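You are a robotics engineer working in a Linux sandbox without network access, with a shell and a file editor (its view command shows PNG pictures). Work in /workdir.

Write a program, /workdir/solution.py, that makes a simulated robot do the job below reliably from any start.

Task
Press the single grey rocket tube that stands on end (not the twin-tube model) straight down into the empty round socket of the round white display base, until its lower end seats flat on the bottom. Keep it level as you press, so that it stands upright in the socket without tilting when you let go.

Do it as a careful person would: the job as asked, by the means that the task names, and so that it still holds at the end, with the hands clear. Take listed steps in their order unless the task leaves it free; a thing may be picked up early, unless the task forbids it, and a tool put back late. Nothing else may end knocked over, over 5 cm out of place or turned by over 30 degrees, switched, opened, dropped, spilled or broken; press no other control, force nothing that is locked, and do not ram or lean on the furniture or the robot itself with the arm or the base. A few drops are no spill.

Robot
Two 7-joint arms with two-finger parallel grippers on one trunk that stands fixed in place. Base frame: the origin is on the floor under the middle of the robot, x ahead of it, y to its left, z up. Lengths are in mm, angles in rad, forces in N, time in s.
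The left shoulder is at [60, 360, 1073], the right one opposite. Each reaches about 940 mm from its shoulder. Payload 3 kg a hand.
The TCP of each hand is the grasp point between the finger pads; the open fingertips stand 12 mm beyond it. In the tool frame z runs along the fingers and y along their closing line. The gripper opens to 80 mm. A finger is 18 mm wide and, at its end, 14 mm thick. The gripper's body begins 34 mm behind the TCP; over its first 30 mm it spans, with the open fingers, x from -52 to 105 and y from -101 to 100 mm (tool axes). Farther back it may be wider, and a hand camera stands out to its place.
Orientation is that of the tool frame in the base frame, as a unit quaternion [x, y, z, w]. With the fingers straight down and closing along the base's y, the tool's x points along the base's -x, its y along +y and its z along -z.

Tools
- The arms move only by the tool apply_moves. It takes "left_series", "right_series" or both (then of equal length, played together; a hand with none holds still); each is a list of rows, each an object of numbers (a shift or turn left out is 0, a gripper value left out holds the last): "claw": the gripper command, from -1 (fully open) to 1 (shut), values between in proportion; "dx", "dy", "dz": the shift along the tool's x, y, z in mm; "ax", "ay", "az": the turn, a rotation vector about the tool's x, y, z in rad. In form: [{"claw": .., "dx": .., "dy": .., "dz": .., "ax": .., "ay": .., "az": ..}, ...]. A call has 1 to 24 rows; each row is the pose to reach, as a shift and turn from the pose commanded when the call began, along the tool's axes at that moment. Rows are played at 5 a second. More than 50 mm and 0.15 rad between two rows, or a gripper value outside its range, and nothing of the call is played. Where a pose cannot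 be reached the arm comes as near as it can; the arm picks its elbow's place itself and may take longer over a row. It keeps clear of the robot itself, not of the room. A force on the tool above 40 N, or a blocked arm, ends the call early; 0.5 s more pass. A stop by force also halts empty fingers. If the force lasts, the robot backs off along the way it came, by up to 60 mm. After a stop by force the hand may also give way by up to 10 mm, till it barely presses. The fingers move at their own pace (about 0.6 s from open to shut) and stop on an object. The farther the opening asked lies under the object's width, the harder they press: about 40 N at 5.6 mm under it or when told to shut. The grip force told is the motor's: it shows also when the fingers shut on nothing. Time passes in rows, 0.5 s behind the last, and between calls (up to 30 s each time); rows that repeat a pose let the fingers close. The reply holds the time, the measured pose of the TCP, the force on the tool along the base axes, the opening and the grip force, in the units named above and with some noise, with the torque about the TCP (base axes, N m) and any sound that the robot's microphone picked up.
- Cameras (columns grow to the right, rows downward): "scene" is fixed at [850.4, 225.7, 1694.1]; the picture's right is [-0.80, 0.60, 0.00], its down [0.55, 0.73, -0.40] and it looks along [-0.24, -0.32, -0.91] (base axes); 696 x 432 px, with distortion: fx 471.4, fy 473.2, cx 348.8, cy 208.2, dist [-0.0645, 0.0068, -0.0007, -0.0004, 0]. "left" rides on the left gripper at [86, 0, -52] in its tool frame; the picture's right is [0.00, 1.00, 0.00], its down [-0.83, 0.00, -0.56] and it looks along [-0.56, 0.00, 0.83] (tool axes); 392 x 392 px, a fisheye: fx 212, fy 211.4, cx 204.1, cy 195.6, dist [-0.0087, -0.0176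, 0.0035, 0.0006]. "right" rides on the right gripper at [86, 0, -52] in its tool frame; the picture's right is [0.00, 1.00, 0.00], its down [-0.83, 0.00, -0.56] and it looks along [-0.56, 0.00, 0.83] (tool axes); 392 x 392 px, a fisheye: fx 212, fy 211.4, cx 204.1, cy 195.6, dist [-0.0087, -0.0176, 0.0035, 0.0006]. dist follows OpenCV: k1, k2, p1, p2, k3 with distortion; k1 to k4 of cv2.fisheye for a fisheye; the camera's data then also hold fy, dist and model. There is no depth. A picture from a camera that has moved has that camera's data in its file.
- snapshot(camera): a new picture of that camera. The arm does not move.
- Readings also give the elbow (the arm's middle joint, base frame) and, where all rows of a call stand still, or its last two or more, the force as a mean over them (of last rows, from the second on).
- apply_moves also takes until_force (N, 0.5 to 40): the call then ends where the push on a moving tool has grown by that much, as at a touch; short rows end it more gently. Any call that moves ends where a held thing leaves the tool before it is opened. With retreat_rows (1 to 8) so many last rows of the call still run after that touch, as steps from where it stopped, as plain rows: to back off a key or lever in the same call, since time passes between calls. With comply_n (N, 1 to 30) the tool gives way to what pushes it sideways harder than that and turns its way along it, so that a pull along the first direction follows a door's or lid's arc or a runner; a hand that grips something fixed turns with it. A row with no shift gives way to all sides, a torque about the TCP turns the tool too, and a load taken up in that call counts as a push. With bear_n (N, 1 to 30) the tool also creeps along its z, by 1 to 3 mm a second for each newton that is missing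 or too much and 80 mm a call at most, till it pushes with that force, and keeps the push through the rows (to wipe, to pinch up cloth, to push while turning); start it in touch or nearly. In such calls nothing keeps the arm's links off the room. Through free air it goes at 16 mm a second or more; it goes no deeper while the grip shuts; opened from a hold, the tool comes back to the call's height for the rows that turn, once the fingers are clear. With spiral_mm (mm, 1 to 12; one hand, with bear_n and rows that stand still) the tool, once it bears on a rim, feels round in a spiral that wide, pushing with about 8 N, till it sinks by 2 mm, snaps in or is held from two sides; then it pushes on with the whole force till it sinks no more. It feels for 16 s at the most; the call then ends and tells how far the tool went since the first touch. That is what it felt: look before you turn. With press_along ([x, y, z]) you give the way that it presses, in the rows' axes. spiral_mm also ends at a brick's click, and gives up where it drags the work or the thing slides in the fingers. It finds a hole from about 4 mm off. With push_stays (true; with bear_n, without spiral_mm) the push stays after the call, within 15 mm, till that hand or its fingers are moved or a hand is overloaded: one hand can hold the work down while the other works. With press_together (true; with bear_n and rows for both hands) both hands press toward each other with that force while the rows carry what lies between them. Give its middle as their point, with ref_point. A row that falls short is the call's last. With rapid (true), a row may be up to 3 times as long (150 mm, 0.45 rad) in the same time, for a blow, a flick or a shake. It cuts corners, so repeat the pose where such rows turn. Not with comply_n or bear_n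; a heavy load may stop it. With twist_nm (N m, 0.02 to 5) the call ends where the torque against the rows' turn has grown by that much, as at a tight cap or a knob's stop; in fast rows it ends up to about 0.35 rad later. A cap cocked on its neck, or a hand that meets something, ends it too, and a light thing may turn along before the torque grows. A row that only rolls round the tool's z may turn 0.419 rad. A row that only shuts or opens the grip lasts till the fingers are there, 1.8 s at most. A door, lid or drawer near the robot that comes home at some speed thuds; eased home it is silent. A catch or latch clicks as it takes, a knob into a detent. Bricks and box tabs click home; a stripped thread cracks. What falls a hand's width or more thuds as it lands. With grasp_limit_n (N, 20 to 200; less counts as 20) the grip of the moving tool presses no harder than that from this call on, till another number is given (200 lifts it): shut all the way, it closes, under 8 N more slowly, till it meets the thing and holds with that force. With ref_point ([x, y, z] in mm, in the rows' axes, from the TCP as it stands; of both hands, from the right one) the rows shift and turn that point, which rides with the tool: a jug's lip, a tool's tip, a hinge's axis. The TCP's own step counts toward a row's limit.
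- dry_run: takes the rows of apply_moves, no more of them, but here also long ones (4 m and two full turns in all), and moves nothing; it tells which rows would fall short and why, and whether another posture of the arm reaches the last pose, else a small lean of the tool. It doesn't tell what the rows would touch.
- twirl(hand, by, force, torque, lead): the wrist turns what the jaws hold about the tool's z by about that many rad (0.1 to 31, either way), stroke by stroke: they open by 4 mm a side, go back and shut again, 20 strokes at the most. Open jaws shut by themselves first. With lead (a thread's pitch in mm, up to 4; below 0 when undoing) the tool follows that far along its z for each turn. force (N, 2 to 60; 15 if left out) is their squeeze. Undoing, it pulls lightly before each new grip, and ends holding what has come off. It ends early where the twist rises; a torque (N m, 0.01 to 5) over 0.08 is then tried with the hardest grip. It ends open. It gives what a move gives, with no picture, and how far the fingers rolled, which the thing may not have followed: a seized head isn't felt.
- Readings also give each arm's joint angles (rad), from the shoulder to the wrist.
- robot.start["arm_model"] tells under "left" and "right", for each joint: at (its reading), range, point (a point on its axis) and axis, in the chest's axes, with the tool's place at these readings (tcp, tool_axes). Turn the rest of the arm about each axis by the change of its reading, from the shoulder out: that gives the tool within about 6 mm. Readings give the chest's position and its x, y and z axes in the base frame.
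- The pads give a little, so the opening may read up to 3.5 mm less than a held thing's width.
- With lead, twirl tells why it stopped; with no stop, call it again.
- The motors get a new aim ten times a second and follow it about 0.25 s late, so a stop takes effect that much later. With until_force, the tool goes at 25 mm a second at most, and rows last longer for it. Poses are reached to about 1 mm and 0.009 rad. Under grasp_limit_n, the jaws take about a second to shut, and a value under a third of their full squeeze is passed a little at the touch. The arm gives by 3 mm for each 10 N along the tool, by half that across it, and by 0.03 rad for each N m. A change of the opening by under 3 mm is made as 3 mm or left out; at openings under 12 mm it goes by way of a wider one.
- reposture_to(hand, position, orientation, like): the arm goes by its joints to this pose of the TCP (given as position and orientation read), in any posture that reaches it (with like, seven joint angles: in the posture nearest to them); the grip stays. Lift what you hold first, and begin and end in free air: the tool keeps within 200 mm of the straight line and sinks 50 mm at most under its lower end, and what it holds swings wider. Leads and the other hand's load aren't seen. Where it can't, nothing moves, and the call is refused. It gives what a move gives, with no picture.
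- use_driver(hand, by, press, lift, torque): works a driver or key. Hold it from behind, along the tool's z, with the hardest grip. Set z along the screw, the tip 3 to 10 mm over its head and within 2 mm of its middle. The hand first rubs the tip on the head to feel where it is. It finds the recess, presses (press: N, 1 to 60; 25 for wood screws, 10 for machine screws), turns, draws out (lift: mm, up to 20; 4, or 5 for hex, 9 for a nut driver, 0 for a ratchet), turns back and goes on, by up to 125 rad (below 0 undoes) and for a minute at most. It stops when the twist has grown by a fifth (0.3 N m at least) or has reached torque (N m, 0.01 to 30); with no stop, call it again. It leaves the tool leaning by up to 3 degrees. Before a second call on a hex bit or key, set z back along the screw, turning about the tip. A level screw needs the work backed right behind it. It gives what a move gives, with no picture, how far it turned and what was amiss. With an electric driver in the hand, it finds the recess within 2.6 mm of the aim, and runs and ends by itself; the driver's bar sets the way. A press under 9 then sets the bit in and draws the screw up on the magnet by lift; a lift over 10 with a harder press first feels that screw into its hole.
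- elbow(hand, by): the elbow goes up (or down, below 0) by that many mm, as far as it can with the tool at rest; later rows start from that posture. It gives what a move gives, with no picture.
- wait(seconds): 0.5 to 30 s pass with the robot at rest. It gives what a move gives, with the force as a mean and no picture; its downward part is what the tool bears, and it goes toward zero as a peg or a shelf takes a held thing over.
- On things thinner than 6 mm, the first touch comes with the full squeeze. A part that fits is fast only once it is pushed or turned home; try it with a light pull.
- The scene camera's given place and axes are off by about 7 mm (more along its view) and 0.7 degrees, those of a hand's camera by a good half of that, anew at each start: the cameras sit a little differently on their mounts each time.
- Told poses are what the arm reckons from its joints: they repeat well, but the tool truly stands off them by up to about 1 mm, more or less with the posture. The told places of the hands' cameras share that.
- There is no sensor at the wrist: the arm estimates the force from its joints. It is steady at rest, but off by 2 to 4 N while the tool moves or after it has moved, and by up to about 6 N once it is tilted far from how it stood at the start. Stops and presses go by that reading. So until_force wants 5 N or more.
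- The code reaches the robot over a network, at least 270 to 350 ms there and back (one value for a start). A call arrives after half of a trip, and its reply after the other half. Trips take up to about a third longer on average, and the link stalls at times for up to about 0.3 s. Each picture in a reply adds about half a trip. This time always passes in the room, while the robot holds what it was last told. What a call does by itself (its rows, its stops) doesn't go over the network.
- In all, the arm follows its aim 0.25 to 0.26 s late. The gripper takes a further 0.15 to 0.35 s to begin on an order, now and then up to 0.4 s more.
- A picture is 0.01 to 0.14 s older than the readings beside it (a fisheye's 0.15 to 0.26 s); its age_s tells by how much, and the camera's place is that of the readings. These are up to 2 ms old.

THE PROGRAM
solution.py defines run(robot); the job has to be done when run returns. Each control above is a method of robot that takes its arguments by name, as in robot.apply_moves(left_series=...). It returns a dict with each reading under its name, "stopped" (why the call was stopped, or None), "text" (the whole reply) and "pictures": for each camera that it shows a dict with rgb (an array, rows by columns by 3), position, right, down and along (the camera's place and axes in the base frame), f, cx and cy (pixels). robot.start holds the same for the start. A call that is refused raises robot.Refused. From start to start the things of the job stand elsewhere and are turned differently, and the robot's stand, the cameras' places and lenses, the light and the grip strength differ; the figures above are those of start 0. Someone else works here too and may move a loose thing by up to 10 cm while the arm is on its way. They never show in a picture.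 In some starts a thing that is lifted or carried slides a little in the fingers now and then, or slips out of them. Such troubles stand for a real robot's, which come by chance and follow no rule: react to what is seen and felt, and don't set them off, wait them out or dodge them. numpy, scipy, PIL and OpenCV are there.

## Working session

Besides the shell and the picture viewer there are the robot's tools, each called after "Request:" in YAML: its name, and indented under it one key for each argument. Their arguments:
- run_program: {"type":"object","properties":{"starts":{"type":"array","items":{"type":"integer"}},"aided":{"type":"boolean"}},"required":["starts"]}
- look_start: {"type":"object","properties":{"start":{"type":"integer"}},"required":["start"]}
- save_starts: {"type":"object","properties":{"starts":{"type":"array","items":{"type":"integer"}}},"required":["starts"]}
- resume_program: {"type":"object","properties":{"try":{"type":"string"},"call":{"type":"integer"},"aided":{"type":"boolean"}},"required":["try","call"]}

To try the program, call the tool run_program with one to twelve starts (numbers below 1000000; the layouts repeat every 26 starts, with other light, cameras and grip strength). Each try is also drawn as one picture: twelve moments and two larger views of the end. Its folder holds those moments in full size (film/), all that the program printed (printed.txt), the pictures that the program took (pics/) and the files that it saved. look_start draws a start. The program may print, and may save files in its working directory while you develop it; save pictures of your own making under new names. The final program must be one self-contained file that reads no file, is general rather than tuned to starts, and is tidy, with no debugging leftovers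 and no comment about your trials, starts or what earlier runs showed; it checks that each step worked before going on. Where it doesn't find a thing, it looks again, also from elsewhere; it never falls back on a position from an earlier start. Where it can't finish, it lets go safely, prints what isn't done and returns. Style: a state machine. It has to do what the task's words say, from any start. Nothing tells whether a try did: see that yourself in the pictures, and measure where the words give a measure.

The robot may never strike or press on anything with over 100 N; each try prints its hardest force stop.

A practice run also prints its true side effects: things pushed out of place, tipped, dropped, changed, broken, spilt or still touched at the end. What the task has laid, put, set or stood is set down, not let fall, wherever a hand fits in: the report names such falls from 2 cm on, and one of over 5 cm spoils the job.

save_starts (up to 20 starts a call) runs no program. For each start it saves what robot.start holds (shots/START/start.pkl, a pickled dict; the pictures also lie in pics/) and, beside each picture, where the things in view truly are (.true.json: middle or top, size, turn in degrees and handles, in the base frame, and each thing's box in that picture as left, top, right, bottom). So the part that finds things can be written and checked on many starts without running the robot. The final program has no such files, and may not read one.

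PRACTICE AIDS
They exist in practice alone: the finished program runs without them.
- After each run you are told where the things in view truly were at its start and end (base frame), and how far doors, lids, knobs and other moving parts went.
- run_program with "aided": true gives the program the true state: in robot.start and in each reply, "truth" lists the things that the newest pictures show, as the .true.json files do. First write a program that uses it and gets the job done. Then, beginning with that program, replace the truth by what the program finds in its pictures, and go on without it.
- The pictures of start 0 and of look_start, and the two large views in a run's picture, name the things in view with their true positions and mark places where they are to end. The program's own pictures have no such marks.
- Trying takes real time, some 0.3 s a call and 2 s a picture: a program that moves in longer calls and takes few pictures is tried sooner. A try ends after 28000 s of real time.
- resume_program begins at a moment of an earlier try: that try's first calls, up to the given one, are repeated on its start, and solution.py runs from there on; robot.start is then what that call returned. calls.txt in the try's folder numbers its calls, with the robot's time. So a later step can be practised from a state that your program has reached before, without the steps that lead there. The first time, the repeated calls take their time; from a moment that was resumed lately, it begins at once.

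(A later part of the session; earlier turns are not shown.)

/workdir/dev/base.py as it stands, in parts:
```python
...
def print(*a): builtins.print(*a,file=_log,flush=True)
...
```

Request:
run_program:
  starts: [1,5,6,7,8,9,10,11,12,13,14,15]
  aided: true

```text
start 1: the program ran to its end; ended at 28 s after 21 calls; force stops 0; side effects: none; picture: runs/006_start1/film.png
truly, at the start (base frame, mm): rocket core stage middle [780.0, 36.0, 862.0], turned 57.0 degrees; display base socket top [717.0, -150.0, 808.0], turned -90.0 degrees; display base middle [695.0, -150.0, 810.0], turned -90.0 degrees; unpainted model wing middle [900.0, 375.0, 802.0], turned -95.0 degrees; stirring stick middle [865.0, 470.0, 801.0], turned -87.0 degrees; black clamp handle middle [975.0, 305.0, 807.0], turned to -0.0 degrees (shut 0.0, open 40.0); spring clamp middle [987.0, 317.0, 807.0], turned -52.0 degrees; coarse sanding stick middle [925.0, 520.0, 804.0], turned -93.0 degrees
truly, at the end (base frame, mm): rocket core stage middle [716.0, -151.0, 870.0], turned 46.0 degrees; display base socket top [717.0, -150.0, 808.0], turned -90.0 degrees; display base middle [695.0, -150.0, 810.0], turned -90.0 degrees; twin booster model middle [953.0, 46.0, 818.0], turned -126.0 degrees; wide brush middle [943.0, -417.0, 804.0], turned 1.0 degrees; cutting mat middle [1022.0, 1.0, 801.0], turned -90.0 degrees; round brush middle [951.0, -444.0, 804.0], turned 4.0 degrees
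truly, parts that move: black clamp handle turns from 0 (shut) to 40 (open) degrees: -0 at the start, -0 to -0 on the way, -0 at the end

start 5: the program ran to its end; ended at 30 s after 21 calls; force stops 0; side effects: none; picture: runs/006_start5/film.png
truly, at the start (base frame, mm): rocket core stage middle [583.0, -43.0, 862.0], turned -124.0 degrees; display base socket top [717.0, -100.0, 808.0], turned -90.0 degrees; display base middle [695.0, -100.0, 810.0], turned -90.0 degrees
truly, at the end (base frame, mm): rocket core stage middle [717.0, -100.0, 871.0], turned -133.0 degrees; display base socket top [717.0, -100.0, 808.0], turned -90.0 degrees; display base middle [695.0, -100.0, 810.0], turned -90.0 degrees; twin booster model middle [953.0, 96.0, 818.0], turned -126.0 degrees; wide brush middle [943.0, -367.0, 804.0], turned 1.0 degrees; round brush middle [951.0, -394.0, 804.0], turned 4.0 degrees; curled sandpaper middle [1010.0, 73.0, 804.0], its own corners [[1010.0, 102.0, 802.0], [984.0, 62.0, 802.0], [1011.0, 44.0, 802.0], [1037.0, 85.0, 802.0]], 100% lying open; cutting mat middle [1022.0, 51.0, 801.0], turned -90.0 degrees

start 6: the program ran to its end; ended at 32 s after 21 calls; force stops 0; side effects: none; picture: runs/006_start6/film.png
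truly, at the start (base frame, mm): rocket core stage middle [816.0, 314.0, 862.0], turned -162.0 degrees; display base socket top [767.0, -100.0, 808.0], turned -90.0 degrees; display base middle [745.0, -100.0, 810.0], turned -90.0 degrees
truly, at the end (base frame, mm): rocket core stage middle [767.0, -99.0, 870.0], turned 169.0 degrees; display base socket top [767.0, -100.0, 808.0], turned -90.0 degrees; display base middle [745.0, -100.0, 810.0], turned -90.0 degrees; twin booster model middle [1003.0, 97.0, 818.0], turned -126.0 degrees; curled sandpaper middle [1060.0, 73.0, 804.0], its own corners [[1060.0, 102.0, 802.0], [1034.0, 62.0, 802.0], [1061.0, 45.0, 802.0], [1087.0, 85.0, 802.0]], 100% lying open; cutting mat middle [1072.0, 51.0, 801.0], turned -90.0 degrees; vice screw bar middle [595.0, -790.0, 846.0], turned to 0.0 degrees (shut 0.0, open 200.0); wide brush middle [993.0, -366.0, 804.0], turned 1.0 degrees
truly, parts that move: vice screw bar turns from 0 (shut) to 200 (open) degrees: 0 at the start, 0 to 0 on the way, 0 at the end; black clamp handle turns from 0 (shut) to 40 (open) degrees: -0 at the start, -0 to -0 on the way, -0 at the end; shaker switch turns from -13 (shut) to 13 (open) degrees: -13 at the start, -13 to -13 on the way, -13 at the end

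start 7: the program ran to its end; ended at 31 s after 21 calls; force stops 0; side effects: none; picture: runs/006_start7/film.png
truly, at the start (base frame, mm): rocket core stage middle [682.0, 145.0, 862.0], turned -159.0 degrees; display base socket top [817.0, -100.0, 808.0], turned -90.0 degrees; display base middle [795.0, -100.0, 810.0], turned -90.0 degrees
truly, at the end (base frame, mm): rocket core stage middle [817.0, -100.0, 870.0], turned -179.0 degrees; display base socket top [817.0, -100.0, 808.0], turned -90.0 degrees; display base middle [795.0, -100.0, 810.0], turned -90.0 degrees; twin booster model middle [1053.0, 96.0, 818.0], turned -126.0 degrees; wide brush middle [1043.0, -367.0, 804.0], turned 1.0 degrees; curled sandpaper middle [1110.0, 73.0, 804.0], its own corners [[1110.0, 102.0, 802.0], [1084.0, 62.0, 802.0], [1111.0, 44.0, 802.0], [1137.0, 85.0, 802.0]], 100% lying open; round brush middle [1051.0, -394.0, 804.0], turned 4.0 degrees; cutting mat middle [1122.0, 51.0, 801.0], turned -90.0 degrees

start 8: the program ran to its end; ended at 33 s after 21 calls; force stops 0; side effects: none; picture: runs/006_start8/film.png
truly, at the start (base frame, mm): rocket core stage middle [624.0, 197.0, 862.0], turned -48.0 degrees; display base socket top [767.0, -100.0, 808.0], turned -90.0 degrees; display base middle [745.0, -100.0, 810.0], turned -90.0 degrees
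truly, at the end (base frame, mm): rocket core stage middle [768.0, -100.0, 870.0], turned -72.0 degrees; display base socket top [767.0, -100.0, 808.0], turned -90.0 degrees; display base middle [745.0, -100.0, 810.0], turned -90.0 degrees; twin booster model middle [1003.0, 96.0, 818.0], turned -126.0 degrees; wide brush middle [993.0, -367.0, 804.0], turned 1.0 degrees; round brush middle [1001.0, -394.0, 804.0], turned 4.0 degrees; cutting mat middle [1072.0, 51.0, 801.0], turned -90.0 degrees
truly, parts that move: black clamp handle turns from 0 (shut) to 40 (open) degrees: -0 at the start, -0 to -0 on the way, -0 at the end

start 9: the program ran to its end; ended at 77 s after 60 calls; force stops 0; side effects: none; picture: runs/006_start9/film.png
truly, at the start (base frame, mm): rocket core stage middle [737.0, 65.0, 862.0], turned -160.0 degrees; display base socket top [767.0, -100.0, 808.0], turned -90.0 degrees; display base middle [745.0, -100.0, 810.0], turned -90.0 degrees
truly, at the end (base frame, mm): rocket core stage middle [766.0, -101.0, 871.0], turned -169.0 degrees; display base socket top [767.0, -100.0, 808.0], turned -90.0 degrees; display base middle [745.0, -100.0, 810.0], turned -90.0 degrees; twin booster model middle [1003.0, 96.0, 818.0], turned -126.0 degrees; wide brush middle [993.0, -367.0, 804.0], turned 1.0 degrees; round brush middle [1001.0, -394.0, 804.0], turned 4.0 degrees; cutting mat middle [1072.0, 51.0, 801.0], turned -90.0 degrees
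truly, parts that move: black clamp handle turns from 0 (shut) to 40 (open) degrees: -0 at the start, -0 to -0 on the way, -0 at the end

start 10: the program ran to its end; ended at 29 s after 21 calls; force stops 0; side effects: none; picture: runs/006_start10/film.png
truly, at the start (base frame, mm): rocket core stage middle [827.0, 233.0, 862.0], turned -130.0 degrees; display base socket top [767.0, -100.0, 808.0], turned -90.0 degrees; display base middle [745.0, -100.0, 810.0], turned -90.0 degrees
truly, at the end (base frame, mm): rocket core stage middle [767.0, -100.0, 870.0], turned -149.0 degrees; display base socket top [767.0, -100.0, 808.0], turned -90.0 degrees; display base middle [745.0, -100.0, 810.0], turned -90.0 degrees; twin booster model middle [1003.0, 97.0, 818.0], turned -126.0 degrees; curled sandpaper middle [1060.0, 73.0, 804.0], its own corners [[1060.0, 102.0, 802.0], [1034.0, 62.0, 802.0], [1061.0, 45.0, 802.0], [1087.0, 85.0, 802.0]], 100% lying open; cutting mat middle [1072.0, 51.0, 801.0], turned -90.0 degrees; wide brush middle [993.0, -366.0, 804.0], turned 1.0 degrees; vice screw bar middle [595.0, -790.0, 846.0], turned to 0.0 degrees (shut 0.0, open 200.0)
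truly, parts that move: vice screw bar turns from 0 (shut) to 200 (open) degrees: 0 at the start, 0 to 0 on the way, 0 at the end; black clamp handle turns from 0 (shut) to 40 (open) degrees: -0 at the start, -0 to -0 on the way, -0 at the end

start 11: the program ran to its end; ended at 30 s after 21 calls; force stops 0; side effects: none; picture: runs/006_start11/film.png
truly, at the start (base frame, mm): rocket core stage middle [809.0, 1.0, 862.0], turned -35.0 degrees; display base socket top [817.0, -150.0, 808.0], turned -90.0 degrees; display base middle [795.0, -150.0, 810.0], turned -90.0 degrees
truly, at the end (base frame, mm): rocket core stage middle [817.0, -150.0, 870.0], turned -46.0 degrees; display base socket top [817.0, -150.0, 808.0], turned -90.0 degrees; display base middle [795.0, -150.0, 810.0], turned -90.0 degrees; twin booster model middle [1053.0, 46.0, 818.0], turned -126.0 degrees; wide brush middle [1043.0, -417.0, 804.0], turned 1.0 degrees; curled sandpaper middle [1110.0, 23.0, 804.0], its own corners [[1110.0, 52.0, 802.0], [1084.0, 12.0, 802.0], [1111.0, -6.0, 802.0], [1137.0, 35.0, 802.0]], 100% lying open; cutting mat middle [1122.0, 1.0, 801.0], turned -90.0 degrees; round brush middle [1051.0, -444.0, 804.0], turned 4.0 degrees
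truly, parts that move: black clamp handle turns from 0 (shut) to 40 (open) degrees: -0 at the start, -0 to -0 on the way, -0 at the end

start 12: the program ran to its end; ended at 70 s after 57 calls; force stops 0; side effects: none; picture: runs/006_start12/film.png
truly, at the start (base frame, mm): rocket core stage middle [867.0, 27.0, 862.0], turned 47.0 degrees; display base socket top [767.0, -150.0, 808.0], turned -90.0 degrees; display base middle [745.0, -150.0, 810.0], turned -90.0 degrees
truly, at the end (base frame, mm): rocket core stage middle [768.0, -150.0, 870.0], turned 28.0 degrees; display base socket top [767.0, -150.0, 808.0], turned -90.0 degrees; display base middle [745.0, -150.0, 810.0], turned -90.0 degrees; twin booster model middle [1003.0, 46.0, 818.0], turned -126.0 degrees; cutting mat middle [1072.0, 1.0, 801.0], turned -90.0 degrees; wide brush middle [993.0, -417.0, 804.0], turned 1.0 degrees
truly, parts that move: black clamp handle turns from 0 (shut) to 40 (open) degrees: -0 at the start, -0 to -0 on the way, -0 at the end

start 13: the program ran to its end; ended at 29 s after 21 calls; force stops 0; side effects: none; picture: runs/006_start13/film.png
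truly, at the start (base frame, mm): rocket core stage middle [634.0, 187.0, 862.0], turned -29.0 degrees; display base socket top [767.0, -50.0, 808.0], turned -90.0 degrees; display base middle [745.0, -50.0, 810.0], turned -90.0 degrees
truly, at the end (base frame, mm): rocket core stage middle [767.0, -50.0, 870.0], turned -49.0 degrees; display base socket top [767.0, -50.0, 808.0], turned -90.0 degrees; display base middle [745.0, -50.0, 810.0], turned -90.0 degrees; twin booster model middle [1003.0, 146.0, 818.0], turned -126.0 degrees; wide brush middle [993.0, -317.0, 804.0], turned 1.0 degrees; round brush middle [1001.0, -344.0, 804.0], turned 4.0 degrees; cutting mat middle [1072.0, 101.0, 801.0], turned -90.0 degrees

start 14: the program ran to its end; ended at 30 s after 21 calls; force stops 0; side effects: none; picture: runs/006_start14/film.png
truly, at the start (base frame, mm): rocket core stage middle [662.0, 47.0, 862.0], turned -25.0 degrees; display base socket top [717.0, -150.0, 808.0], turned -90.0 degrees; display base middle [695.0, -150.0, 810.0], turned -90.0 degrees; unpainted model wing middle [900.0, 375.0, 802.0], turned -95.0 degrees
truly, at the end (base frame, mm): rocket core stage middle [717.0, -150.0, 870.0], turned -42.0 degrees; display base socket top [717.0, -150.0, 808.0], turned -90.0 degrees; display base middle [695.0, -150.0, 810.0], turned -90.0 degrees; twin booster model middle [953.0, 46.0, 818.0], turned -126.0 degrees; wide brush middle [943.0, -417.0, 804.0], turned 1.0 degrees; curled sandpaper middle [1010.0, 23.0, 804.0], its own corners [[1010.0, 52.0, 802.0], [984.0, 12.0, 802.0], [1011.0, -6.0, 802.0], [1037.0, 35.0, 802.0]], 100% lying open; round brush middle [951.0, -444.0, 804.0], turned 4.0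 degrees; cutting mat middle [1022.0, 1.0, 801.0], turned -90.0 degrees
truly, parts that move: black clamp handle turns from 0 (shut) to 40 (open) degrees: -0 at the start, -0 to -0 on the way, -0 at the end

start 15: the program ran to its end; ended at 56 s after 42 calls; force stops 0; side effects: none; picture: runs/006_start15/film.png
truly, at the start (base frame, mm): rocket core stage middle [689.0, -87.0, 862.0], turned -66.0 degrees; display base socket top [817.0, -150.0, 808.0], turned -90.0 degrees; display base middle [795.0, -150.0, 810.0], turned -90.0 degrees
truly, at the end (base frame, mm): rocket core stage middle [816.0, -149.0, 870.0], turned -77.0 degrees; display base socket top [817.0, -150.0, 808.0], turned -90.0 degrees; display base middle [795.0, -150.0, 810.0], turned -90.0 degrees; twin booster model middle [1053.0, 46.0, 818.0], turned -126.0 degrees; wide brush middle [1043.0, -417.0, 804.0], turned 1.0 degrees; cutting mat middle [1122.0, 1.0, 801.0], turned -90.0 degrees; round brush middle [1051.0, -444.0, 804.0], turned 4.0 degrees
```

```bash
cd /workdir; for s in 9 12 15; do echo S$s; grep -E '==|heard|leave' runs/006_start$s/log.txt | grep -vE ' (A|B|D) tube' | sed 's/sock.*//; s/\.0//g; s/   == //' | cut -c1-250; done; grep -h -E "== .* (held|lift|near|over)" runs/006_start1/log.txt | cut -c1-110; cat runs/006_*/log.txt | grep -oE 'w 3[0-9.]+ [0-9.]+ stop' | awk '{print int($3)}' | sort -n | uniq -c | tr '\n' ';'
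```

```text
S9
12.3 held tube [737, 64, 863] 0 [800, 925] rel [ -1.  -0. -37.] w 35.8 
14.4 lift tube [737, 65, 868] 1 [805, 931] rel [  1.  -0. -62.] w 35 
17.8 slid tube [737, 65, 868] 1 [805, 931] rel [  0.  -0. -62.] w 35 
20.1 down tube [737, 65, 863] 1 [800, 926] rel [ -0.  -1. -62.] w 35 
24.2 lost tube [737, 64, 862] 0 [800, 925] rel [  -0.   -2. -162.] w 79.6 
24.2 lost tube [737, 64, 862] 0 [800, 925] rel [  -0.   -2. -162.] w 79.6 
34.6 held tube [737, 65, 863] 0 [800, 925] rel [  1.   1. -35.] w 35.5 
36.8 lift tube [739, 65, 894] 0 [832, 957] rel [  1.   1. -36.] w 35.5 
39.4 near tube [731, -31, 865] 9 [799, 930] rel [  7.  10. -66.] w 34.6 
43 slid tube [731, -31, 865] 9 [799, 930] rel [  7.  10. -66.] w 34.6 
47.3 down tube [741, 73, 864] 7 [799, 929] rel [  3.   9. -66.] w 34.6 
51 lost tube [741, 81, 863] 0 [800, 925] rel [   3.   17. -167.] w 80 
51 lost tube [741, 81, 863] 0 [800, 925] rel [   3.   17. -167.] w 80 
61.1 held tube [741, 81, 863] 0 [800, 925] rel [ -0.   0. -37.] w 35.5 
63.4 lift tube [740, 81, 893] 0 [830, 955] rel [ -1.   0. -37.] w 35.5 
66.2 near tube [724, -41, 893] 1 [830, 956] rel [ -0.  -0. -38.] w 35.5 
68.4 over tube [767, -100, 890] 0 [827, 953] rel [ -0.   0. -38.] w 35.5 
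72.4 in tube [767, -100, 871] 0 [808, 933] rel [  0.   0. -37.] w 35.5 
74.8 free tube [766, -101, 871] 0 [808, 933] rel [ -1.  -1. -37.] w 80 
76.7 done tube [766, -101, 871] 0 [808, 933] rel [ 56.  20. -98.] w 80 
S12
11.5 held tube [867, 27, 863] 0 [800, 925] rel [  0.  -0. -38.] w 35.7 
13.3 lift tube [868, 27, 865] 1 [802, 928] rel [  1.  -0. -65.] w 34.9 
16.6 slid tube [868, 27, 865] 1 [802, 928] rel [  1.  -0. -65.] w 34.9 
18.6 down tube [868, 28, 863] 1 [800, 926] rel [  1.   1. -65.] w 34.9 
22.3 lost tube [868, 27, 862] 0 [800, 925] rel [   2.    0. -165.] w 79.6 
22.3 lost tube [868, 27, 862] 0 [800, 925] rel [   2.    0. -165.] w 79.6 
33.5 held tube [868, 28, 863] 0 [800, 925] rel [ -0.   1. -37.] w 35.7 
35.7 lift tube [872, 25, 863] 0 [800, 925] rel [  4.  -2. -68.] w 34.6 
39 slid tube [872, 25, 863] 0 [800, 925] rel [  4.  -2. -68.] w 34.6 
41 down tube [872, 25, 863] 0 [800, 925] rel [  4.  -2. -68.] w 34.6 
44.7 lost tube [872, 25, 862] 0 [800, 925] rel [   4.   -2. -168.] w 80 
44.7 lost tube [872, 25, 862] 0 [800, 925] rel [   4.   -2. -168.] w 80 
54.1 held tube [872, 25, 863] 0 [800, 925] rel [  0.   0. -36.] w 35.5 
56.2 lift tube [873, 25, 894] 0 [831, 956] rel [  1.   0. -36.] w 35.5 
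58.9 near tube [793, -82, 893] 1 [830, 956] rel [  0.  -0. -37.] w 35.5 
60.9 over tube [767, -151, 890] 0 [827, 952] rel [  1.  -1. -37.] w 35.5 
65 in tube [768, -150, 871] 0 [808, 933] rel [  1.   0. -36.] w 35.5 
67 free tube [768, -150, 870] 0 [808, 933] rel [  1.   0. -37.] w 79.6 
69.5 done tube [768, -150, 870] 0 [808, 933] rel [  49.  -35. -100.] w 79.6 
S15
13 held tube [688, -86, 863] 1 [800, 925] rel [ -1.   0. -37.] w 36 
15.2 lift tube [689, -87, 892] 0 [830, 955] rel [  0.   1. -38.] w 36 
18 near tube [769, -87, 865] 4 [801, 929] rel [ -9.   0. -66.] w 33.3 
21.4 slid tube [769, -87, 865] 4 [801, 929] rel [ -9.   0. -66.] w 33.3 
25.4 down tube [677, -85, 864] 8 [799, 930] rel [-13.   2. -68.] w 31.3 
29 lost tube [670, -78, 862] 0 [800, 925] rel [ -20.    9. -169.] w 79.9 
29 lost tube [670, -78, 862] 0 [800, 925] rel [ -20.    9. -169.] w 79.9 
40 held tube [670, -78, 863] 0 [800, 925] rel [ -2.   0. -37.] w 36 
42.2 lift tube [669, -78, 893] 0 [830, 955] rel [ -1.   0. -37.] w 36 
44.7 near tube [778, -87, 893] 0 [830, 956] rel [ -0.   0. -37.] w 36 
46.9 over tube [816, -150, 889] 0 [827, 952] rel [ -1.   0. -38.] w 36 
51 in tube [816, -149, 871] 0 [808, 933] rel [ -1.   1. -37.] w 36 
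53.3 free tube [816, -149, 870] 0 [808, 933] rel [ -1.   1. -38.] w 79.9 
55.2 done tube [816, -149, 870] 0 [808, 933] rel [  57.   17. -100.] w 79.9 
   == 12.5 held tube [780.0, 36.0, 863.0] 0 [800.0, 925.0] rel [  0.   0. -37.] w 35.6 sock [ 717. -150.  808.
   == 14.5 lift tube [780.0, 36.0, 892.0] 1 [829.0, 955.0] rel [ -0.  -0. -38.] w 35.6 sock [ 717. -150.  808.
   == 17.7 near tube [676.0, -89.0, 893.0] 1 [830.0, 956.0] rel [  0.   0. -38.] w 35.6 sock [ 717. -150.  808
   == 19.8 over tube [717.0, -150.0, 890.0] 1 [827.0, 952.0] rel [ -0.  -0. -37.] w 35.6 sock [ 717. -150.  80
      2 15;      6 16;     30 17;     13 18;      5 19;     21 20;      2 21;
```

```bash
cd /workdir; cat > z2.py <<'E'
import pickle,cv2,numpy as np,glob
fs=[sorted(glob.glob(f'runs/006_start{s}/s*_A.pkl'))[0] for s in (5,6,7,8)]
T=[]
for f in fs:
    d=pickle.load(open(f,'rb')); im=d['pic']['rgb'][:,:,::-1]; print(d['cam'],d['pic']['cx'],d['pic']['cy'],d['pic']['fy'],d['pic']['dist'])
    im=(255*(im/255.)**0.6).astype(np.uint8)
    T.append(np.vstack([cv2.resize(im[235:325,x:x+90],None,fx=4.4,fy=4.4,interpolation=cv2.INTER_CUBIC) for x in (60,260)]))
cv2.imwrite('pics/m.png',np.hstack(T))
E
python3 z2.py
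```

```text
right 204.1 195.6 211.4 [-0.0087 -0.0176  0.0035  0.0006]
left 204.1 195.6 211.4 [-0.0087 -0.0176  0.0035  0.0006]
right 204.1 195.6 211.4 [-0.0087 -0.0176  0.0035  0.0006]
right 204.1 195.6 211.4 [-0.0087 -0.0176  0.0035  0.0006]
```

View /workdir/pics/m.png

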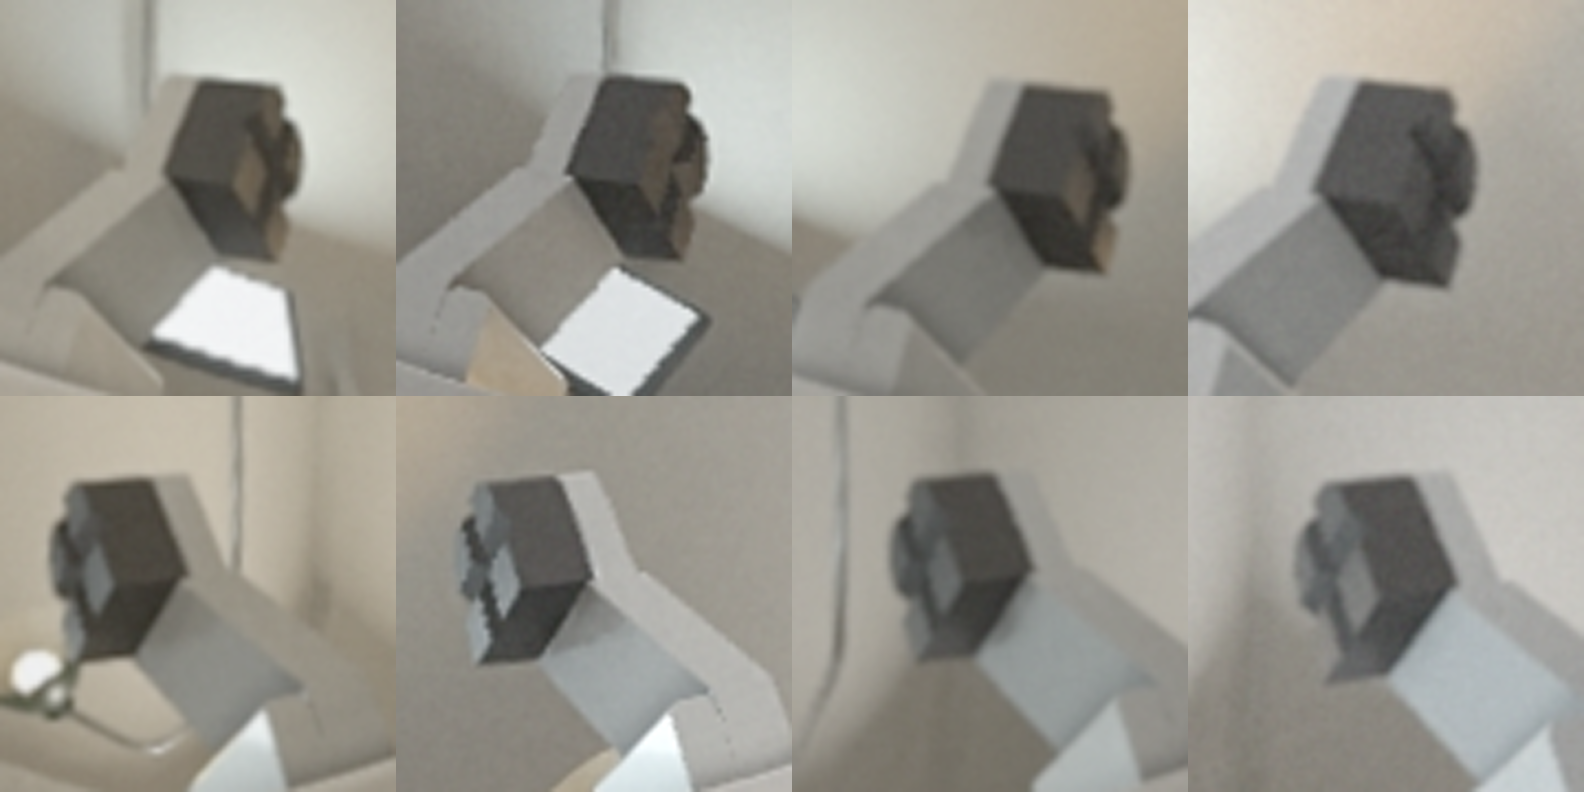

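```bash
cd /workdir/dev; cat > vis0.py <<'E'
import math,pickle,glob,json
import cv2, numpy as np
from scipy import ndimage
from scipy.spatial.transform import Rotation
UP=np.array([0.,0,1])
def unit(v): return v/np.linalg.norm(v,axis=-1,keepdims=True)
class View:
    def __init__(s,pic,shift=0):
        s.pic=pic; s.origin=np.asarray(pic['position'],float)+shift
        s.axes=np.array([pic['right'],pic['down'],pic['along']],float)
        s.grey=cv2.GaussianBlur(pic['rgb'].astype(np.float32).mean(2),(0,0),0.6)
    def project(s,P):
        p=s.pic; c=(P-s.origin)@s.axes.T; k=p['dist']
        if p['model']=='fisheye':
            r=np.hypot(c[...,0],c[...,1])+1e-9; t=np.arctan2(r,c[...,2]); q=t*t
            g=t*(1+q*(k[0]+q*(k[1]+q*(k[2]+q*k[3]))))/r; x,y=c[...,0]*g,c[...,1]*g
        else:
            a,b=c[...,0]/c[...,2],c[...,1]/c[...,2]; q=a*a+b*b; g=1+q*(k[0]+q*(k[1]+q*k[4]))
            x=a*g+2*k[2]*a*b+k[3]*(q+2*a*a); y=b*g+k[2]*(q+2*b*b)+2*k[3]*a*b
        return np.stack([p['f']*x+p['cx'],p['fy']*y+p['cy']],-1)
def load(f):
    d=pickle.load(open(f,'rb')); h=d['cam']
    if h!='scene':
        d['tcp']=np.array(d['read'][h+'_position']); d['R']=Rotation.from_quat(d['read'][h+'_orientation']).as_matrix(); d['w']=d['read'][h+'_width']
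    return d
def circle(c,r,n=72):
    a=np.linspace(0,2*np.pi,n,endpoint=False); return np.array(c)+r*np.c_[np.cos(a),np.sin(a),0*a]
def crop(v,ctr,half,sc,curves,gam=0.8):
    c=np.round(v.project(np.array(ctr,float))).astype(int); im=cv2.copyMakeBorder(v.pic['rgb'][:,:,::-1],200,200,200,200,0)
    im=im[c[1]+200-half:c[1]+200+half,c[0]+200-half:c[0]+200+half]
    im=cv2.resize((255*(im/255.)**gam).astype(np.uint8),None,fx=sc,fy=sc,interpolation=cv2.INTER_CUBIC)
    for P,col in curves:
        for q in (v.project(P)-c+half+0.5)*sc-0.5: cv2.circle(im,(int(round(q[0]*16)),int(round(q[1]*16))),16,col,-1,cv2.LINE_AA,4)
    return im
E
cat > z3.py <<'E'
from vis0 import *
T=[]
for s in (1,7,8,14):
  col=[]
  for tag in('near','over'):
    d=load(sorted(glob.glob(f'../runs/006_start{s}/s*_{tag}.pkl'))[-1]); v=View(d['pic']); S=np.array(d['truth']['display base socket']['top'])
    col.append(crop(v,S+[0,0,12]-(0 if tag=='near' else 12)*np.r_[unit(v.axes[2,:2]),0],66,3,[]))
  T.append(np.vstack(col))
cv2.imwrite('../pics/m.png',np.hstack(T))
E
python3 z3.py
```

```text
(no output)
```

View /workdir/pics/m.png

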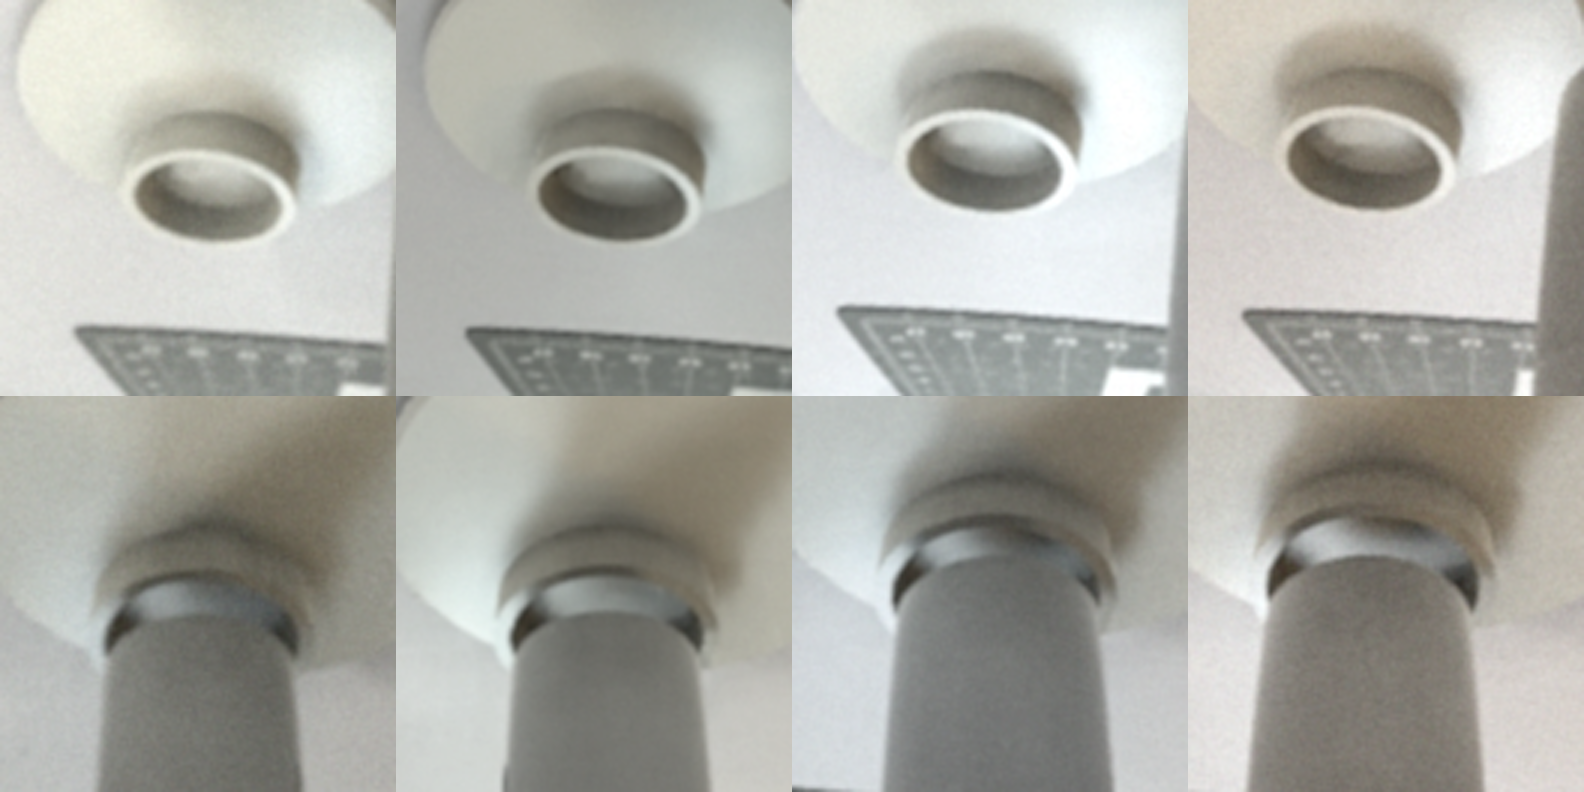

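```bash
cd /workdir/dev; cat > vis1.py <<'E'
from vis0 import *
def sample(img,px): 
    return ndimage.map_coordinates(img,[px[...,1],px[...,0]],order=1,mode='nearest')
def normals(v,P,T):
    px=v.project(P); t=unit(v.project(P+0.2*T)-px); return px,np.stack([t[...,1],-t[...,0]],-1)
def edges(v,P,T,pol,reach):
    px,n=normals(v,P,T)
    o=np.arange(-reach-1,reach+1.01,0.5)
    t=np.stack([-n[:,1],n[:,0]],-1)
    prof=sum(sample(v.grey,px[:,None]+o[None,:,None]*n[:,None]+k*t[:,None]) for k in(-1,0,1))/3
    g=(prof[:,2:]-prof[:,:-2]); o=o[1:-1]
    g=np.where(pol[:,None]==0,np.abs(g),g*pol[:,None])
    i=1+np.argmax(g[:,1:-1]*(1-0.3*(o[1:-1]/reach)**2),1); r=np.arange(len(i))
    a,b,c=g[r,i-1],g[r,i],g[r,i+1]
    d=o[i]+0.5*np.clip(0.5*(a-c)/np.minimum(a-2*b+c,-1e-3),-1,1)
    w=np.where((b>0)&(b>=0.98*np.maximum(a,c)),b*b/(b*b+16),0)
    return px+d[:,None]*n,n,w,d,b
def fit(v,outline,x0,sig,reaches=(6,3,2,2),mean=None):
    x=np.array(x0,float); mean=x.copy() if mean is None else np.array(mean,float); sig=np.array(sig,float)
    for reach in reaches:
        P,T,pol=outline(x); tgt,n,w,d,b=edges(v,P,T,pol,reach)
        res=lambda x:((v.project(outline(x)[0])-tgt)*n).sum(1)
        r=res(x); J=np.stack([(res(x+0.01*e*sig)-r)/0.01 for e in np.eye(len(x))],1)
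        s=np.zeros(len(x))
        for sc in np.geomspace(reach,max(0.4,reach/6),8):
            W=w/(1+((r+J@s)/sc)**2)**2/0.7**2
            A=J.T@(J*W[:,None])+np.eye(len(x))
            s=-np.linalg.solve(A,J.T@(W*r)+(x-mean)/sig)
        x=x+s*sig
    r=res(x)
    return x,w*(np.abs(r)<0.8),r,b
def seg(a,b,n,pol):
    a=np.array(a,float);b=np.array(b,float); f=np.linspace(0.12,0.88,n)[:,None]
    return a+(b-a)*f,np.tile(unit(b-a),(n,1)),np.full(n,pol)
def join(parts): return tuple(np.concatenate(c) for c in zip(*parts))
def arc(c,e1,e2,r,a0,a1,n,pol):
    a=(a0+(a1-a0)*(np.arange(n)+.5)/n)[:,None]
    return c+r*(np.cos(a)*e1+np.sin(a)*e2),-np.sin(a)*e1+np.cos(a)*e2,np.full(n,pol)
PAD=dict(a=8.75,z0=-7.5,z1=11,t=10.5)
def pads(tcp,R,w,shift,a,z0,z1,t):
    parts=[]
    for s in(1,-1):
        i,o=s*w/2,s*(w/2+t)
        parts+=[seg([a,i+s,z1],[a,o,z1],10,-s),seg([a,o,z1],[a,o,z0],12,-s),seg([a,o,z0],[-a,o,z0],10,-s),seg([-a,o,z0],[-a,i+s,z0],6,-s)]
    P,T,pol=join(parts)
    return tcp+(P-shift)@R.T,T@R.T,-pol
def ring(c,eye,ri=19.5,ro=22.5):
    e1=unit((eye-c)*[1,1,0]); e2=np.cross(UP,e1)
    return join([arc(c,e1,e2,ri,0,2*np.pi,64,-1),arc(c,e1,e2,ro,0,2*np.pi,64,1)])
def tube(foot,u,eye,r=18,L=119,rs=16.5,H=125):
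    d=eye-foot; h=d@u; e1=d-h*u; D=np.linalg.norm(e1); e1=e1/D; e2=np.cross(u,e1); b=math.acos(min(r/D,.99))
    parts=[]
    for s in(1,-1):
        o=foot+r*(math.cos(b)*e1+s*math.sin(b)*e2)
        parts.append(seg(o-14*u,o+(L+14)*u,40,0))
    parts.append(arc(foot,e1,e2,r,-b*.9,b*.9,24,0))
    parts.append(arc(foot+L*u,e1,e2,r,-b*.9,b*.9,24,0))
    parts.append(arc(foot+H*u,e1,e2,rs,-b*.8,b*.8,16,0))
    return join(parts)
E
cat > c1.py <<'E'
from vis1 import *
np.set_printoptions(precision=2,suppress=True,linewidth=200)
F=[sorted(glob.glob(r+'/s*_*t_A.pkl'))[0] for r in sorted(glob.glob('../runs/00[56]_start*'))]
D=[load(f) for f in F]
for s in range(40):
    st=pickle.load(open(f'../shots/{s}/start.pkl','rb'))
    for h in('left','right'):
        D.append(dict(pic=st['pictures'][h],tcp=np.array(st[h+'_position']),R=Rotation.from_quat(st[h+'_orientation']).as_matrix(),w=st[h+'_width']))
V=[View(d['pic']) for d in D]
G=np.array([8.75,-7.5,11,10.5])
for it in range(4):
    S=[];Gs=[];Q=[]
    for d,v in zip(D,V):
        x,w,r,b=fit(v,lambda x:pads(d['tcp'],d['R'],80,x,*G),[0,0,0],[4,4,4],(10,6,3,2,2)); S.append(x); Q.append(w.mean())
        y,w,r,b=fit(v,lambda y:pads(d['tcp'],d['R'],80,y[:3],*y[3:]),np.r_[x,G],[3,3,3,1,1,1,1],(2,2),mean=np.r_[0,0,0,G]); Gs.append(y[3:])
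    S=np.array(S); print(G,'mean',np.median(S,0),'sd',S.std(0),'q',np.percentile(Q,[0,5,50]))
    G=np.median(Gs,0); G[1:3]-=np.median(S[:,2])*0.7
print(S[:16].T)
print(np.abs(S).max(0))
E
python3 c1.py
```

```text
[ 8.75 -7.5  11.   10.5 ] mean [ 1.   -0.13 -2.9 ] sd [3.28 2.29 3.  ] q [0.24 0.42 0.53]
[ 9.15 -5.22 13.03 10.12] mean [ 1.36 -0.16 -1.09] sd [3.04 2.44 3.19] q [0.25 0.4  0.6 ]
[ 9.44 -4.31 13.78  9.75] mean [ 1.75 -0.09 -0.18] sd [3.3  2.43 3.19] q [0.23 0.38 0.63]
[ 9.57 -4.09 13.9   9.45] mean [ 1.42 -0.05  0.04] sd [2.81 2.24 3.21] q [0.22 0.42 0.64]
[[-0.1   2.85 -3.34 -2.66  2.59 -0.97  7.84  3.77  0.94  2.64 -1.15 -0.13  2.55  2.57 -6.09 -0.08]
 [ 3.05 -0.75 -1.65  3.29 -0.12 -3.44  2.42  0.34  3.9  -4.03  1.57  1.2   1.86 -2.92 -0.88 -1.83]
 [ 2.03 -2.68  1.92  0.59 -3.68 -2.43 -5.15 -5.91 -3.68  1.45 -5.66  2.81 -1.21 -2.81  4.2  -0.76]]
[7.84 6.24 7.53]
```

```bash
cd /workdir/dev; cat >> c1.py <<'E'
T=[]
for i in (5,6,7,8):
    d,v=D[i],V[i]; P,_,_=pads(d['tcp'],d['R'],80,S[i],*G)
    T.append(np.vstack([crop(v,d['tcp']+d['R']@[0,s*45,3],32,5,[(P,(0,0,255))],0.6) for s in(-1,1)]))
    x,w,r,b=fit(v,lambda x:pads(d['tcp'],d['R'],80,x,*G),S[i],[4,4,4],(2,)); print(np.round(b).astype(int))
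cv2.imwrite('../pics/m.png',np.hstack(T))
E
python3 c1.py | tail -8
```

```text
[ 0  1  1  1  1  1  1  1  1  1  2 20 35 42 43 44 46 41 42 42 39 41 29 25 25 24 22 19 18 20 21 26 29 31 30 32 37 21  1  2  2  2  1  1  1  1  1  2  2 18 38 46 49 49 46 43 43 45 47 44 39 36 35 36 38 37
 34 33 34 34 31 29 30 29 27 24]
[30 30 31 31 31 31 32 33 33 33 48 52 52 51 50 48 50 51 52 49 40 26  4  4  4  7  8  9  7  6  6  3  7  1  0 -1  0  1 70 72 71 69 74 80 85 84 78 67 50 54 52 50 48 46 47 49 48 46 35 28  2  2  3  3  4  3
  3  4  3  2  1  1  1  1  0  1]
[ 0  0  0  0  1  0  0  0  0  0  7 23 42 46 49 51 52 48 43 41 45 47 29 25 24 24 27 29 29 26 24 22 53 64 80 66 58 64  1  1  2  2  2  2  2  2  2  1 12 17 37 46 51 54 51 46 45 48 53 49 44 48 46 52 54 54
 51 50 52 55 41 38 34 35 35 27]
[ 1  1  1  0  0  1  0  0  0  0  2 15 29 36 37 36 33 30 31 32 35 37 29 33 31 30 31 32 30 29 29 32 32 23 17 18 17 13  1  1  1  1  0  0  0  1  1  1  5 21 34 35 38 37 34 34 37 35 34 35 20 20 19 19 19 19
 20 22 22 20 34 42 37 33 39 35]
```

View /workdir/pics/m.png

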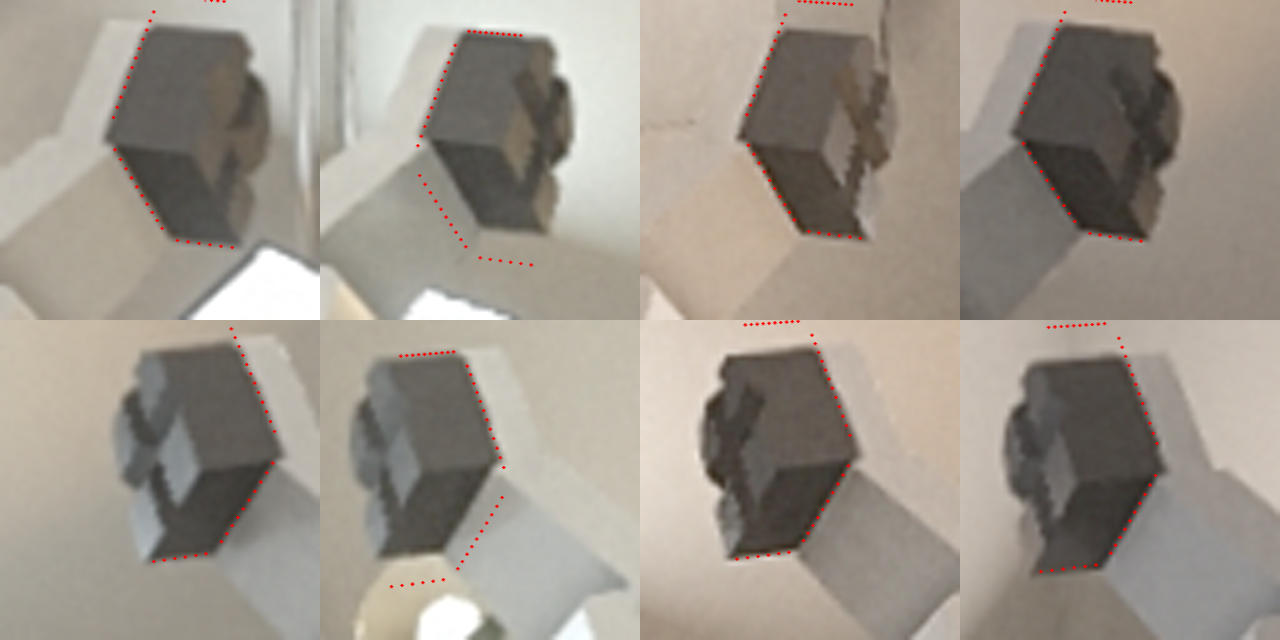

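```bash
cd /workdir/dev; sed -i 's/^G=np.array.*/G=np.array([9,-3.5,10.5,9.5])/; s/\[3,3,3,1,1,1,1\],(2,2)/[3,3,3,2,2,2,2],(5,3,2)/; s/range(4):/range(6):/' c1.py; python3 c1.py | head -10
```

```text
[ 9.  -3.5 10.5  9.5] mean [0.66 0.07 0.01] sd [3.13 2.28 3.54] q [0.25 0.43 0.83]
[ 9.53 -3.51 10.46  9.06] mean [0.48 0.34 0.1 ] sd [3.14 2.24 3.59] q [0.25 0.42 0.92]
[ 9.55 -3.52 10.33  8.87] mean [0.21 0.34 0.47] sd [3.13 2.23 3.55] q [0.26 0.45 0.93]
[ 9.53 -3.83  9.99  8.79] mean [0.13 0.33 0.23] sd [3.17 2.2  3.53] q [0.25 0.45 0.92]
[ 9.52 -3.94  9.87  8.7 ] mean [0.05 0.22 0.21] sd [3.16 2.2  3.55] q [0.25 0.47 0.92]
[ 9.51 -4.03  9.75  8.65] mean [-0.01  0.22  0.17] sd [3.1  2.22 3.55] q [0.26 0.47 0.92]
[[-4.44  1.55 -4.6  -3.99  1.28 -2.32  6.44  2.34 -0.4  -2.79 -2.47 -1.43  1.18  1.14 -7.34 -1.48]
 [ 4.86 -0.75 -1.56  3.23 -0.11 -3.36  2.32  0.31  3.82 -1.25  1.56  1.19  1.76 -2.89 -0.9  -1.8 ]
 [ 1.28 -1.82  2.64  1.36 -2.83 -1.6  -8.21 -4.99 -2.82  3.23 -4.77 -0.34 -4.14 -2.    4.91 -0.06]]
[8.66 5.4  9.6 ]
```

```bash
cd /workdir/dev; cat >> vis1.py <<'E'
def score(v,P,T,pol,blur=1.2,m0=0.02):
    L=cv2.GaussianBlur(np.log(v.grey+15),(0,0),blur); gy,gx=np.gradient(L)
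    px,n=normals(v,P,T); h,w=L.shape
    i=np.clip(np.round(px[...,1]),0,h-1).astype(int); j=np.clip(np.round(px[...,0]),0,w-1).astype(int)
    ok=(np.abs(px[...,1]-i)<1)&(np.abs(px[...,0]-j)<1)
    a,b=gx[i,j],gy[i,j]; gn=a*n[...,0]+b*n[...,1]; gt=np.abs(a*n[...,1]-b*n[...,0])
    return ok*(np.where(pol==0,np.abs(gn),gn*pol)-gt)/(np.hypot(a,b)+m0)
G0=np.array([9.5,-4,9.75,8.65])
def calib(d,v,G=G0):
    g=np.arange(-12,12.1,1.5); C=np.stack(np.meshgrid(g,g,g),-1).reshape(-1,3)
    P,T,pol=pads(d['tcp'],d['R'],80,0,*G)
    s=score(v,P-(C@d['R'].T)[:,None],T,pol).mean(1)
    x,w,r,b=fit(v,lambda x:pads(d['tcp'],d['R'],80,x,*G),C[s.argmax()],[4,4,4],(3,2,2),mean=[0,0,0])
    return x,w.mean()
E
cat > c2.py <<'E'
from vis1 import *
np.set_printoptions(precision=2,suppress=True,linewidth=200)
S=[];Q=[]
for s in range(40):
    st=pickle.load(open(f'../shots/{s}/start.pkl','rb'))
    for h in('left','right'):
        d=dict(pic=st['pictures'][h],tcp=np.array(st[h+'_position']),R=Rotation.from_quat(st[h+'_orientation']).as_matrix())
        x,q=calib(d,View(d['pic'])); S.append(x);Q.append(q)
S=np.array(S); print(S.mean(0),S.std(0),np.sort(Q)[:8])
E=[];GR=[];GT=[]
for r in sorted(glob.glob('../runs/006_start*')):
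    L=lambda t,k=-1:load(sorted(glob.glob(f'{r}/s*_*t_{t}.pkl'))[k])
    xs=[calib(d,View(d['pic'])) for d in map(L,('A','B','D','done'))]
    sh=np.mean([x for x,q in xs],0); o=f"{r[-7:]} {sh} sd {np.std([x for x,q in xs],0)} q {min(q for x,q in xs):.2f}"
    d=L('near'); v=View(d['pic'],d['R']@sh); S0=np.array(d['truth']['display base socket']['top'])+[0,0,12]
    B=np.array([unit(d['R'][:,2]*[1,1,0]),d['R'][:,1],UP])
    x,w,_,b=fit(v,lambda x:ring(x,v.origin),S0,[5,5,5],(5,3,2,2)); e=[B@(x-S0)]
    y,w2,_,b=fit(v,lambda y:ring(y[:3],v.origin,*y[3:]),np.r_[x[:2],820,19.5,22.5],[5,5,.01,1,1],(3,2,2)); GR.append(y[3:])
    o+=f" ring {e[0]} q {w[:64].mean():.2f} {w[64:].mean():.2f}"
    for t in('A','B','D','held'):
        d=L(t); v=View(d['pic'],d['R']@sh); T0=np.array(d['truth']['rocket core stage']['centre'])*[1,1,0]+[0,0,800]
        B=np.array([unit(d['R'][:,2]*[1,1,0]),d['R'][:,1],UP])
        x,w,_,b=fit(v,lambda x:tube(x,UP,v.origin),T0,[5,5,5],(5,3,2,2)); e.append(B@(x-T0))
        if t in 'BD':
            y,w2,_,b=fit(v,lambda y:tube(y[:3],UP,v.origin,*y[3:]),np.r_[T0,18,119,16.5,125],[.5,3,3,1,3,1,3],(5,3,2,2)); GT.append(y[3:])
        if t=='D': o+=f" D {e[-1]} q {[round(float(w[a:b].mean()),1) for a,b in((0,40),(40,80),(80,104),(104,128),(128,144))]}"
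    print(o); E.append(e)
E=np.array(E); print(E.mean(0),E.std(0),sep='\n'); print(np.median(GR,0),np.std(GR,0),np.median(GT,0),np.std(GT,0))
E
python3 c2.py
```

```text
[-0.34  0.7   0.31] [3.37 2.57 4.02] [0.62 0.65 0.65 0.65 0.66 0.66 0.74 0.76]
_start1 [ 1.53 -0.21 -1.98] sd [0.19 0.31 0.59] q 0.96 ring [ 2.62 -0.87 -1.34] q 0.94 0.51 D [ 1.68 -0.61 -0.12] q [0.5, 0.8, 0.8, 0.5, 0.5]
start10 [-1.81 -3.38 -1.61] sd [0.43 0.08 0.18] q 0.95 ring [ 2.47 -0.18 -2.35] q 0.98 0.52 D [ 1.88  1.3  -1.6 ] q [0.8, 0.7, 0.8, 0.8, 0.7]
start11 [ 6.67  1.84 -8.13] sd [0.33 0.34 0.11] q 0.99 ring [ 2.89 -0.55 -2.02] q 0.99 0.64 D [ 2.27  0.09 -0.88] q [0.8, 0.7, 0.8, 0.8, 0.3]
start12 [ 1.93  0.35 -5.19] sd [0.37 0.13 0.13] q 0.97 ring [ 1.56 -1.59 -0.91] q 0.99 0.54 D [ 2.23 -0.56 -0.43] q [0.7, 0.8, 0.9, 0.8, 0.3]
start13 [-0.31  4.35 -2.06] sd [0.22 0.34 0.87] q 0.89 ring [ 2.38 -0.51 -1.89] q 0.97 0.67 D [ 2.45 -0.34 -0.93] q [0.6, 0.9, 0.8, 0.8, 0.6]
start14 [-9.18  3.29  6.94] sd [0.16 0.16 0.32] q 0.97 ring [ 2.18 -0.7  -2.42] q 0.98 0.59 D [ 1.71 -0.11 -0.9 ] q [0.6, 0.9, 0.7, 0.7, 0.7]
start15 [-2.15  2.35 -3.99] sd [0.42 0.39 0.64] q 0.98 ring [ 2.26 -1.62 -0.73] q 0.98 0.61 D [ 2.67 -0.62 -0.16] q [0.8, 0.8, 0.8, 0.7, 0.5]
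_start5 [ 2.12  3.47 -3.23] sd [0.18 0.19 0.31] q 0.97 ring [ 3.31 -1.26 -1.68] q 0.98 0.59 D [ 2.37  0.08 -0.56] q [0.9, 0.7, 0.8, 0.7, 0.5]
_start6 [ 1.17  1.52 -3.97] sd [0.15 0.39 0.48] q 0.94 ring [ 2.51 -0.96 -2.17] q 0.98 0.50 D [ 1.82  0.56 -0.63] q [0.7, 0.7, 0.9, 0.7, 0.6]
_start7 [ 1.04 -2.96 -2.09] sd [0.07 0.3  0.11] q 0.88 ring [ 3.4  -1.49 -1.6 ] q 0.97 0.55 D [ 2.22 -0.53 -0.75] q [0.4, 0.7, 0.7, 0.8, 0.8]
_start8 [-7.32 -1.25  5.15] sd [0.15 0.27 0.13] q 0.98 ring [ 1.59 -1.15 -2.61] q 0.97 0.50 D [ 2.01  0.   -0.57] q [0.6, 0.7, 0.6, 0.8, 0.7]
_start9 [-1.65 -1.43 -0.5 ] sd [0.27 0.2  0.38] q 0.99 ring [ 1.9  -1.06 -1.39] q 0.99 0.80 D [ 0.98 -0.65 -1.16] q [0.3, 0.8, 0.9, 0.8, 0.6]
[[ 2.42 -1.   -1.76]
 [ 2.96 -0.54 -1.53]
 [ 2.5  -0.2  -1.27]
 [ 2.02 -0.12 -0.73]
 [ 2.04  0.05 -0.65]]
[[0.56 0.44 0.57]
 [2.12 0.9  1.13]
 [0.76 0.69 0.59]
 [0.43 0.56 0.4 ]
 [0.59 0.42 0.42]]
[18.98 22.28] [0.13 0.18] [ 17.63 117.07  16.42 123.35] [0.17 1.54 0.24 1.01]
```

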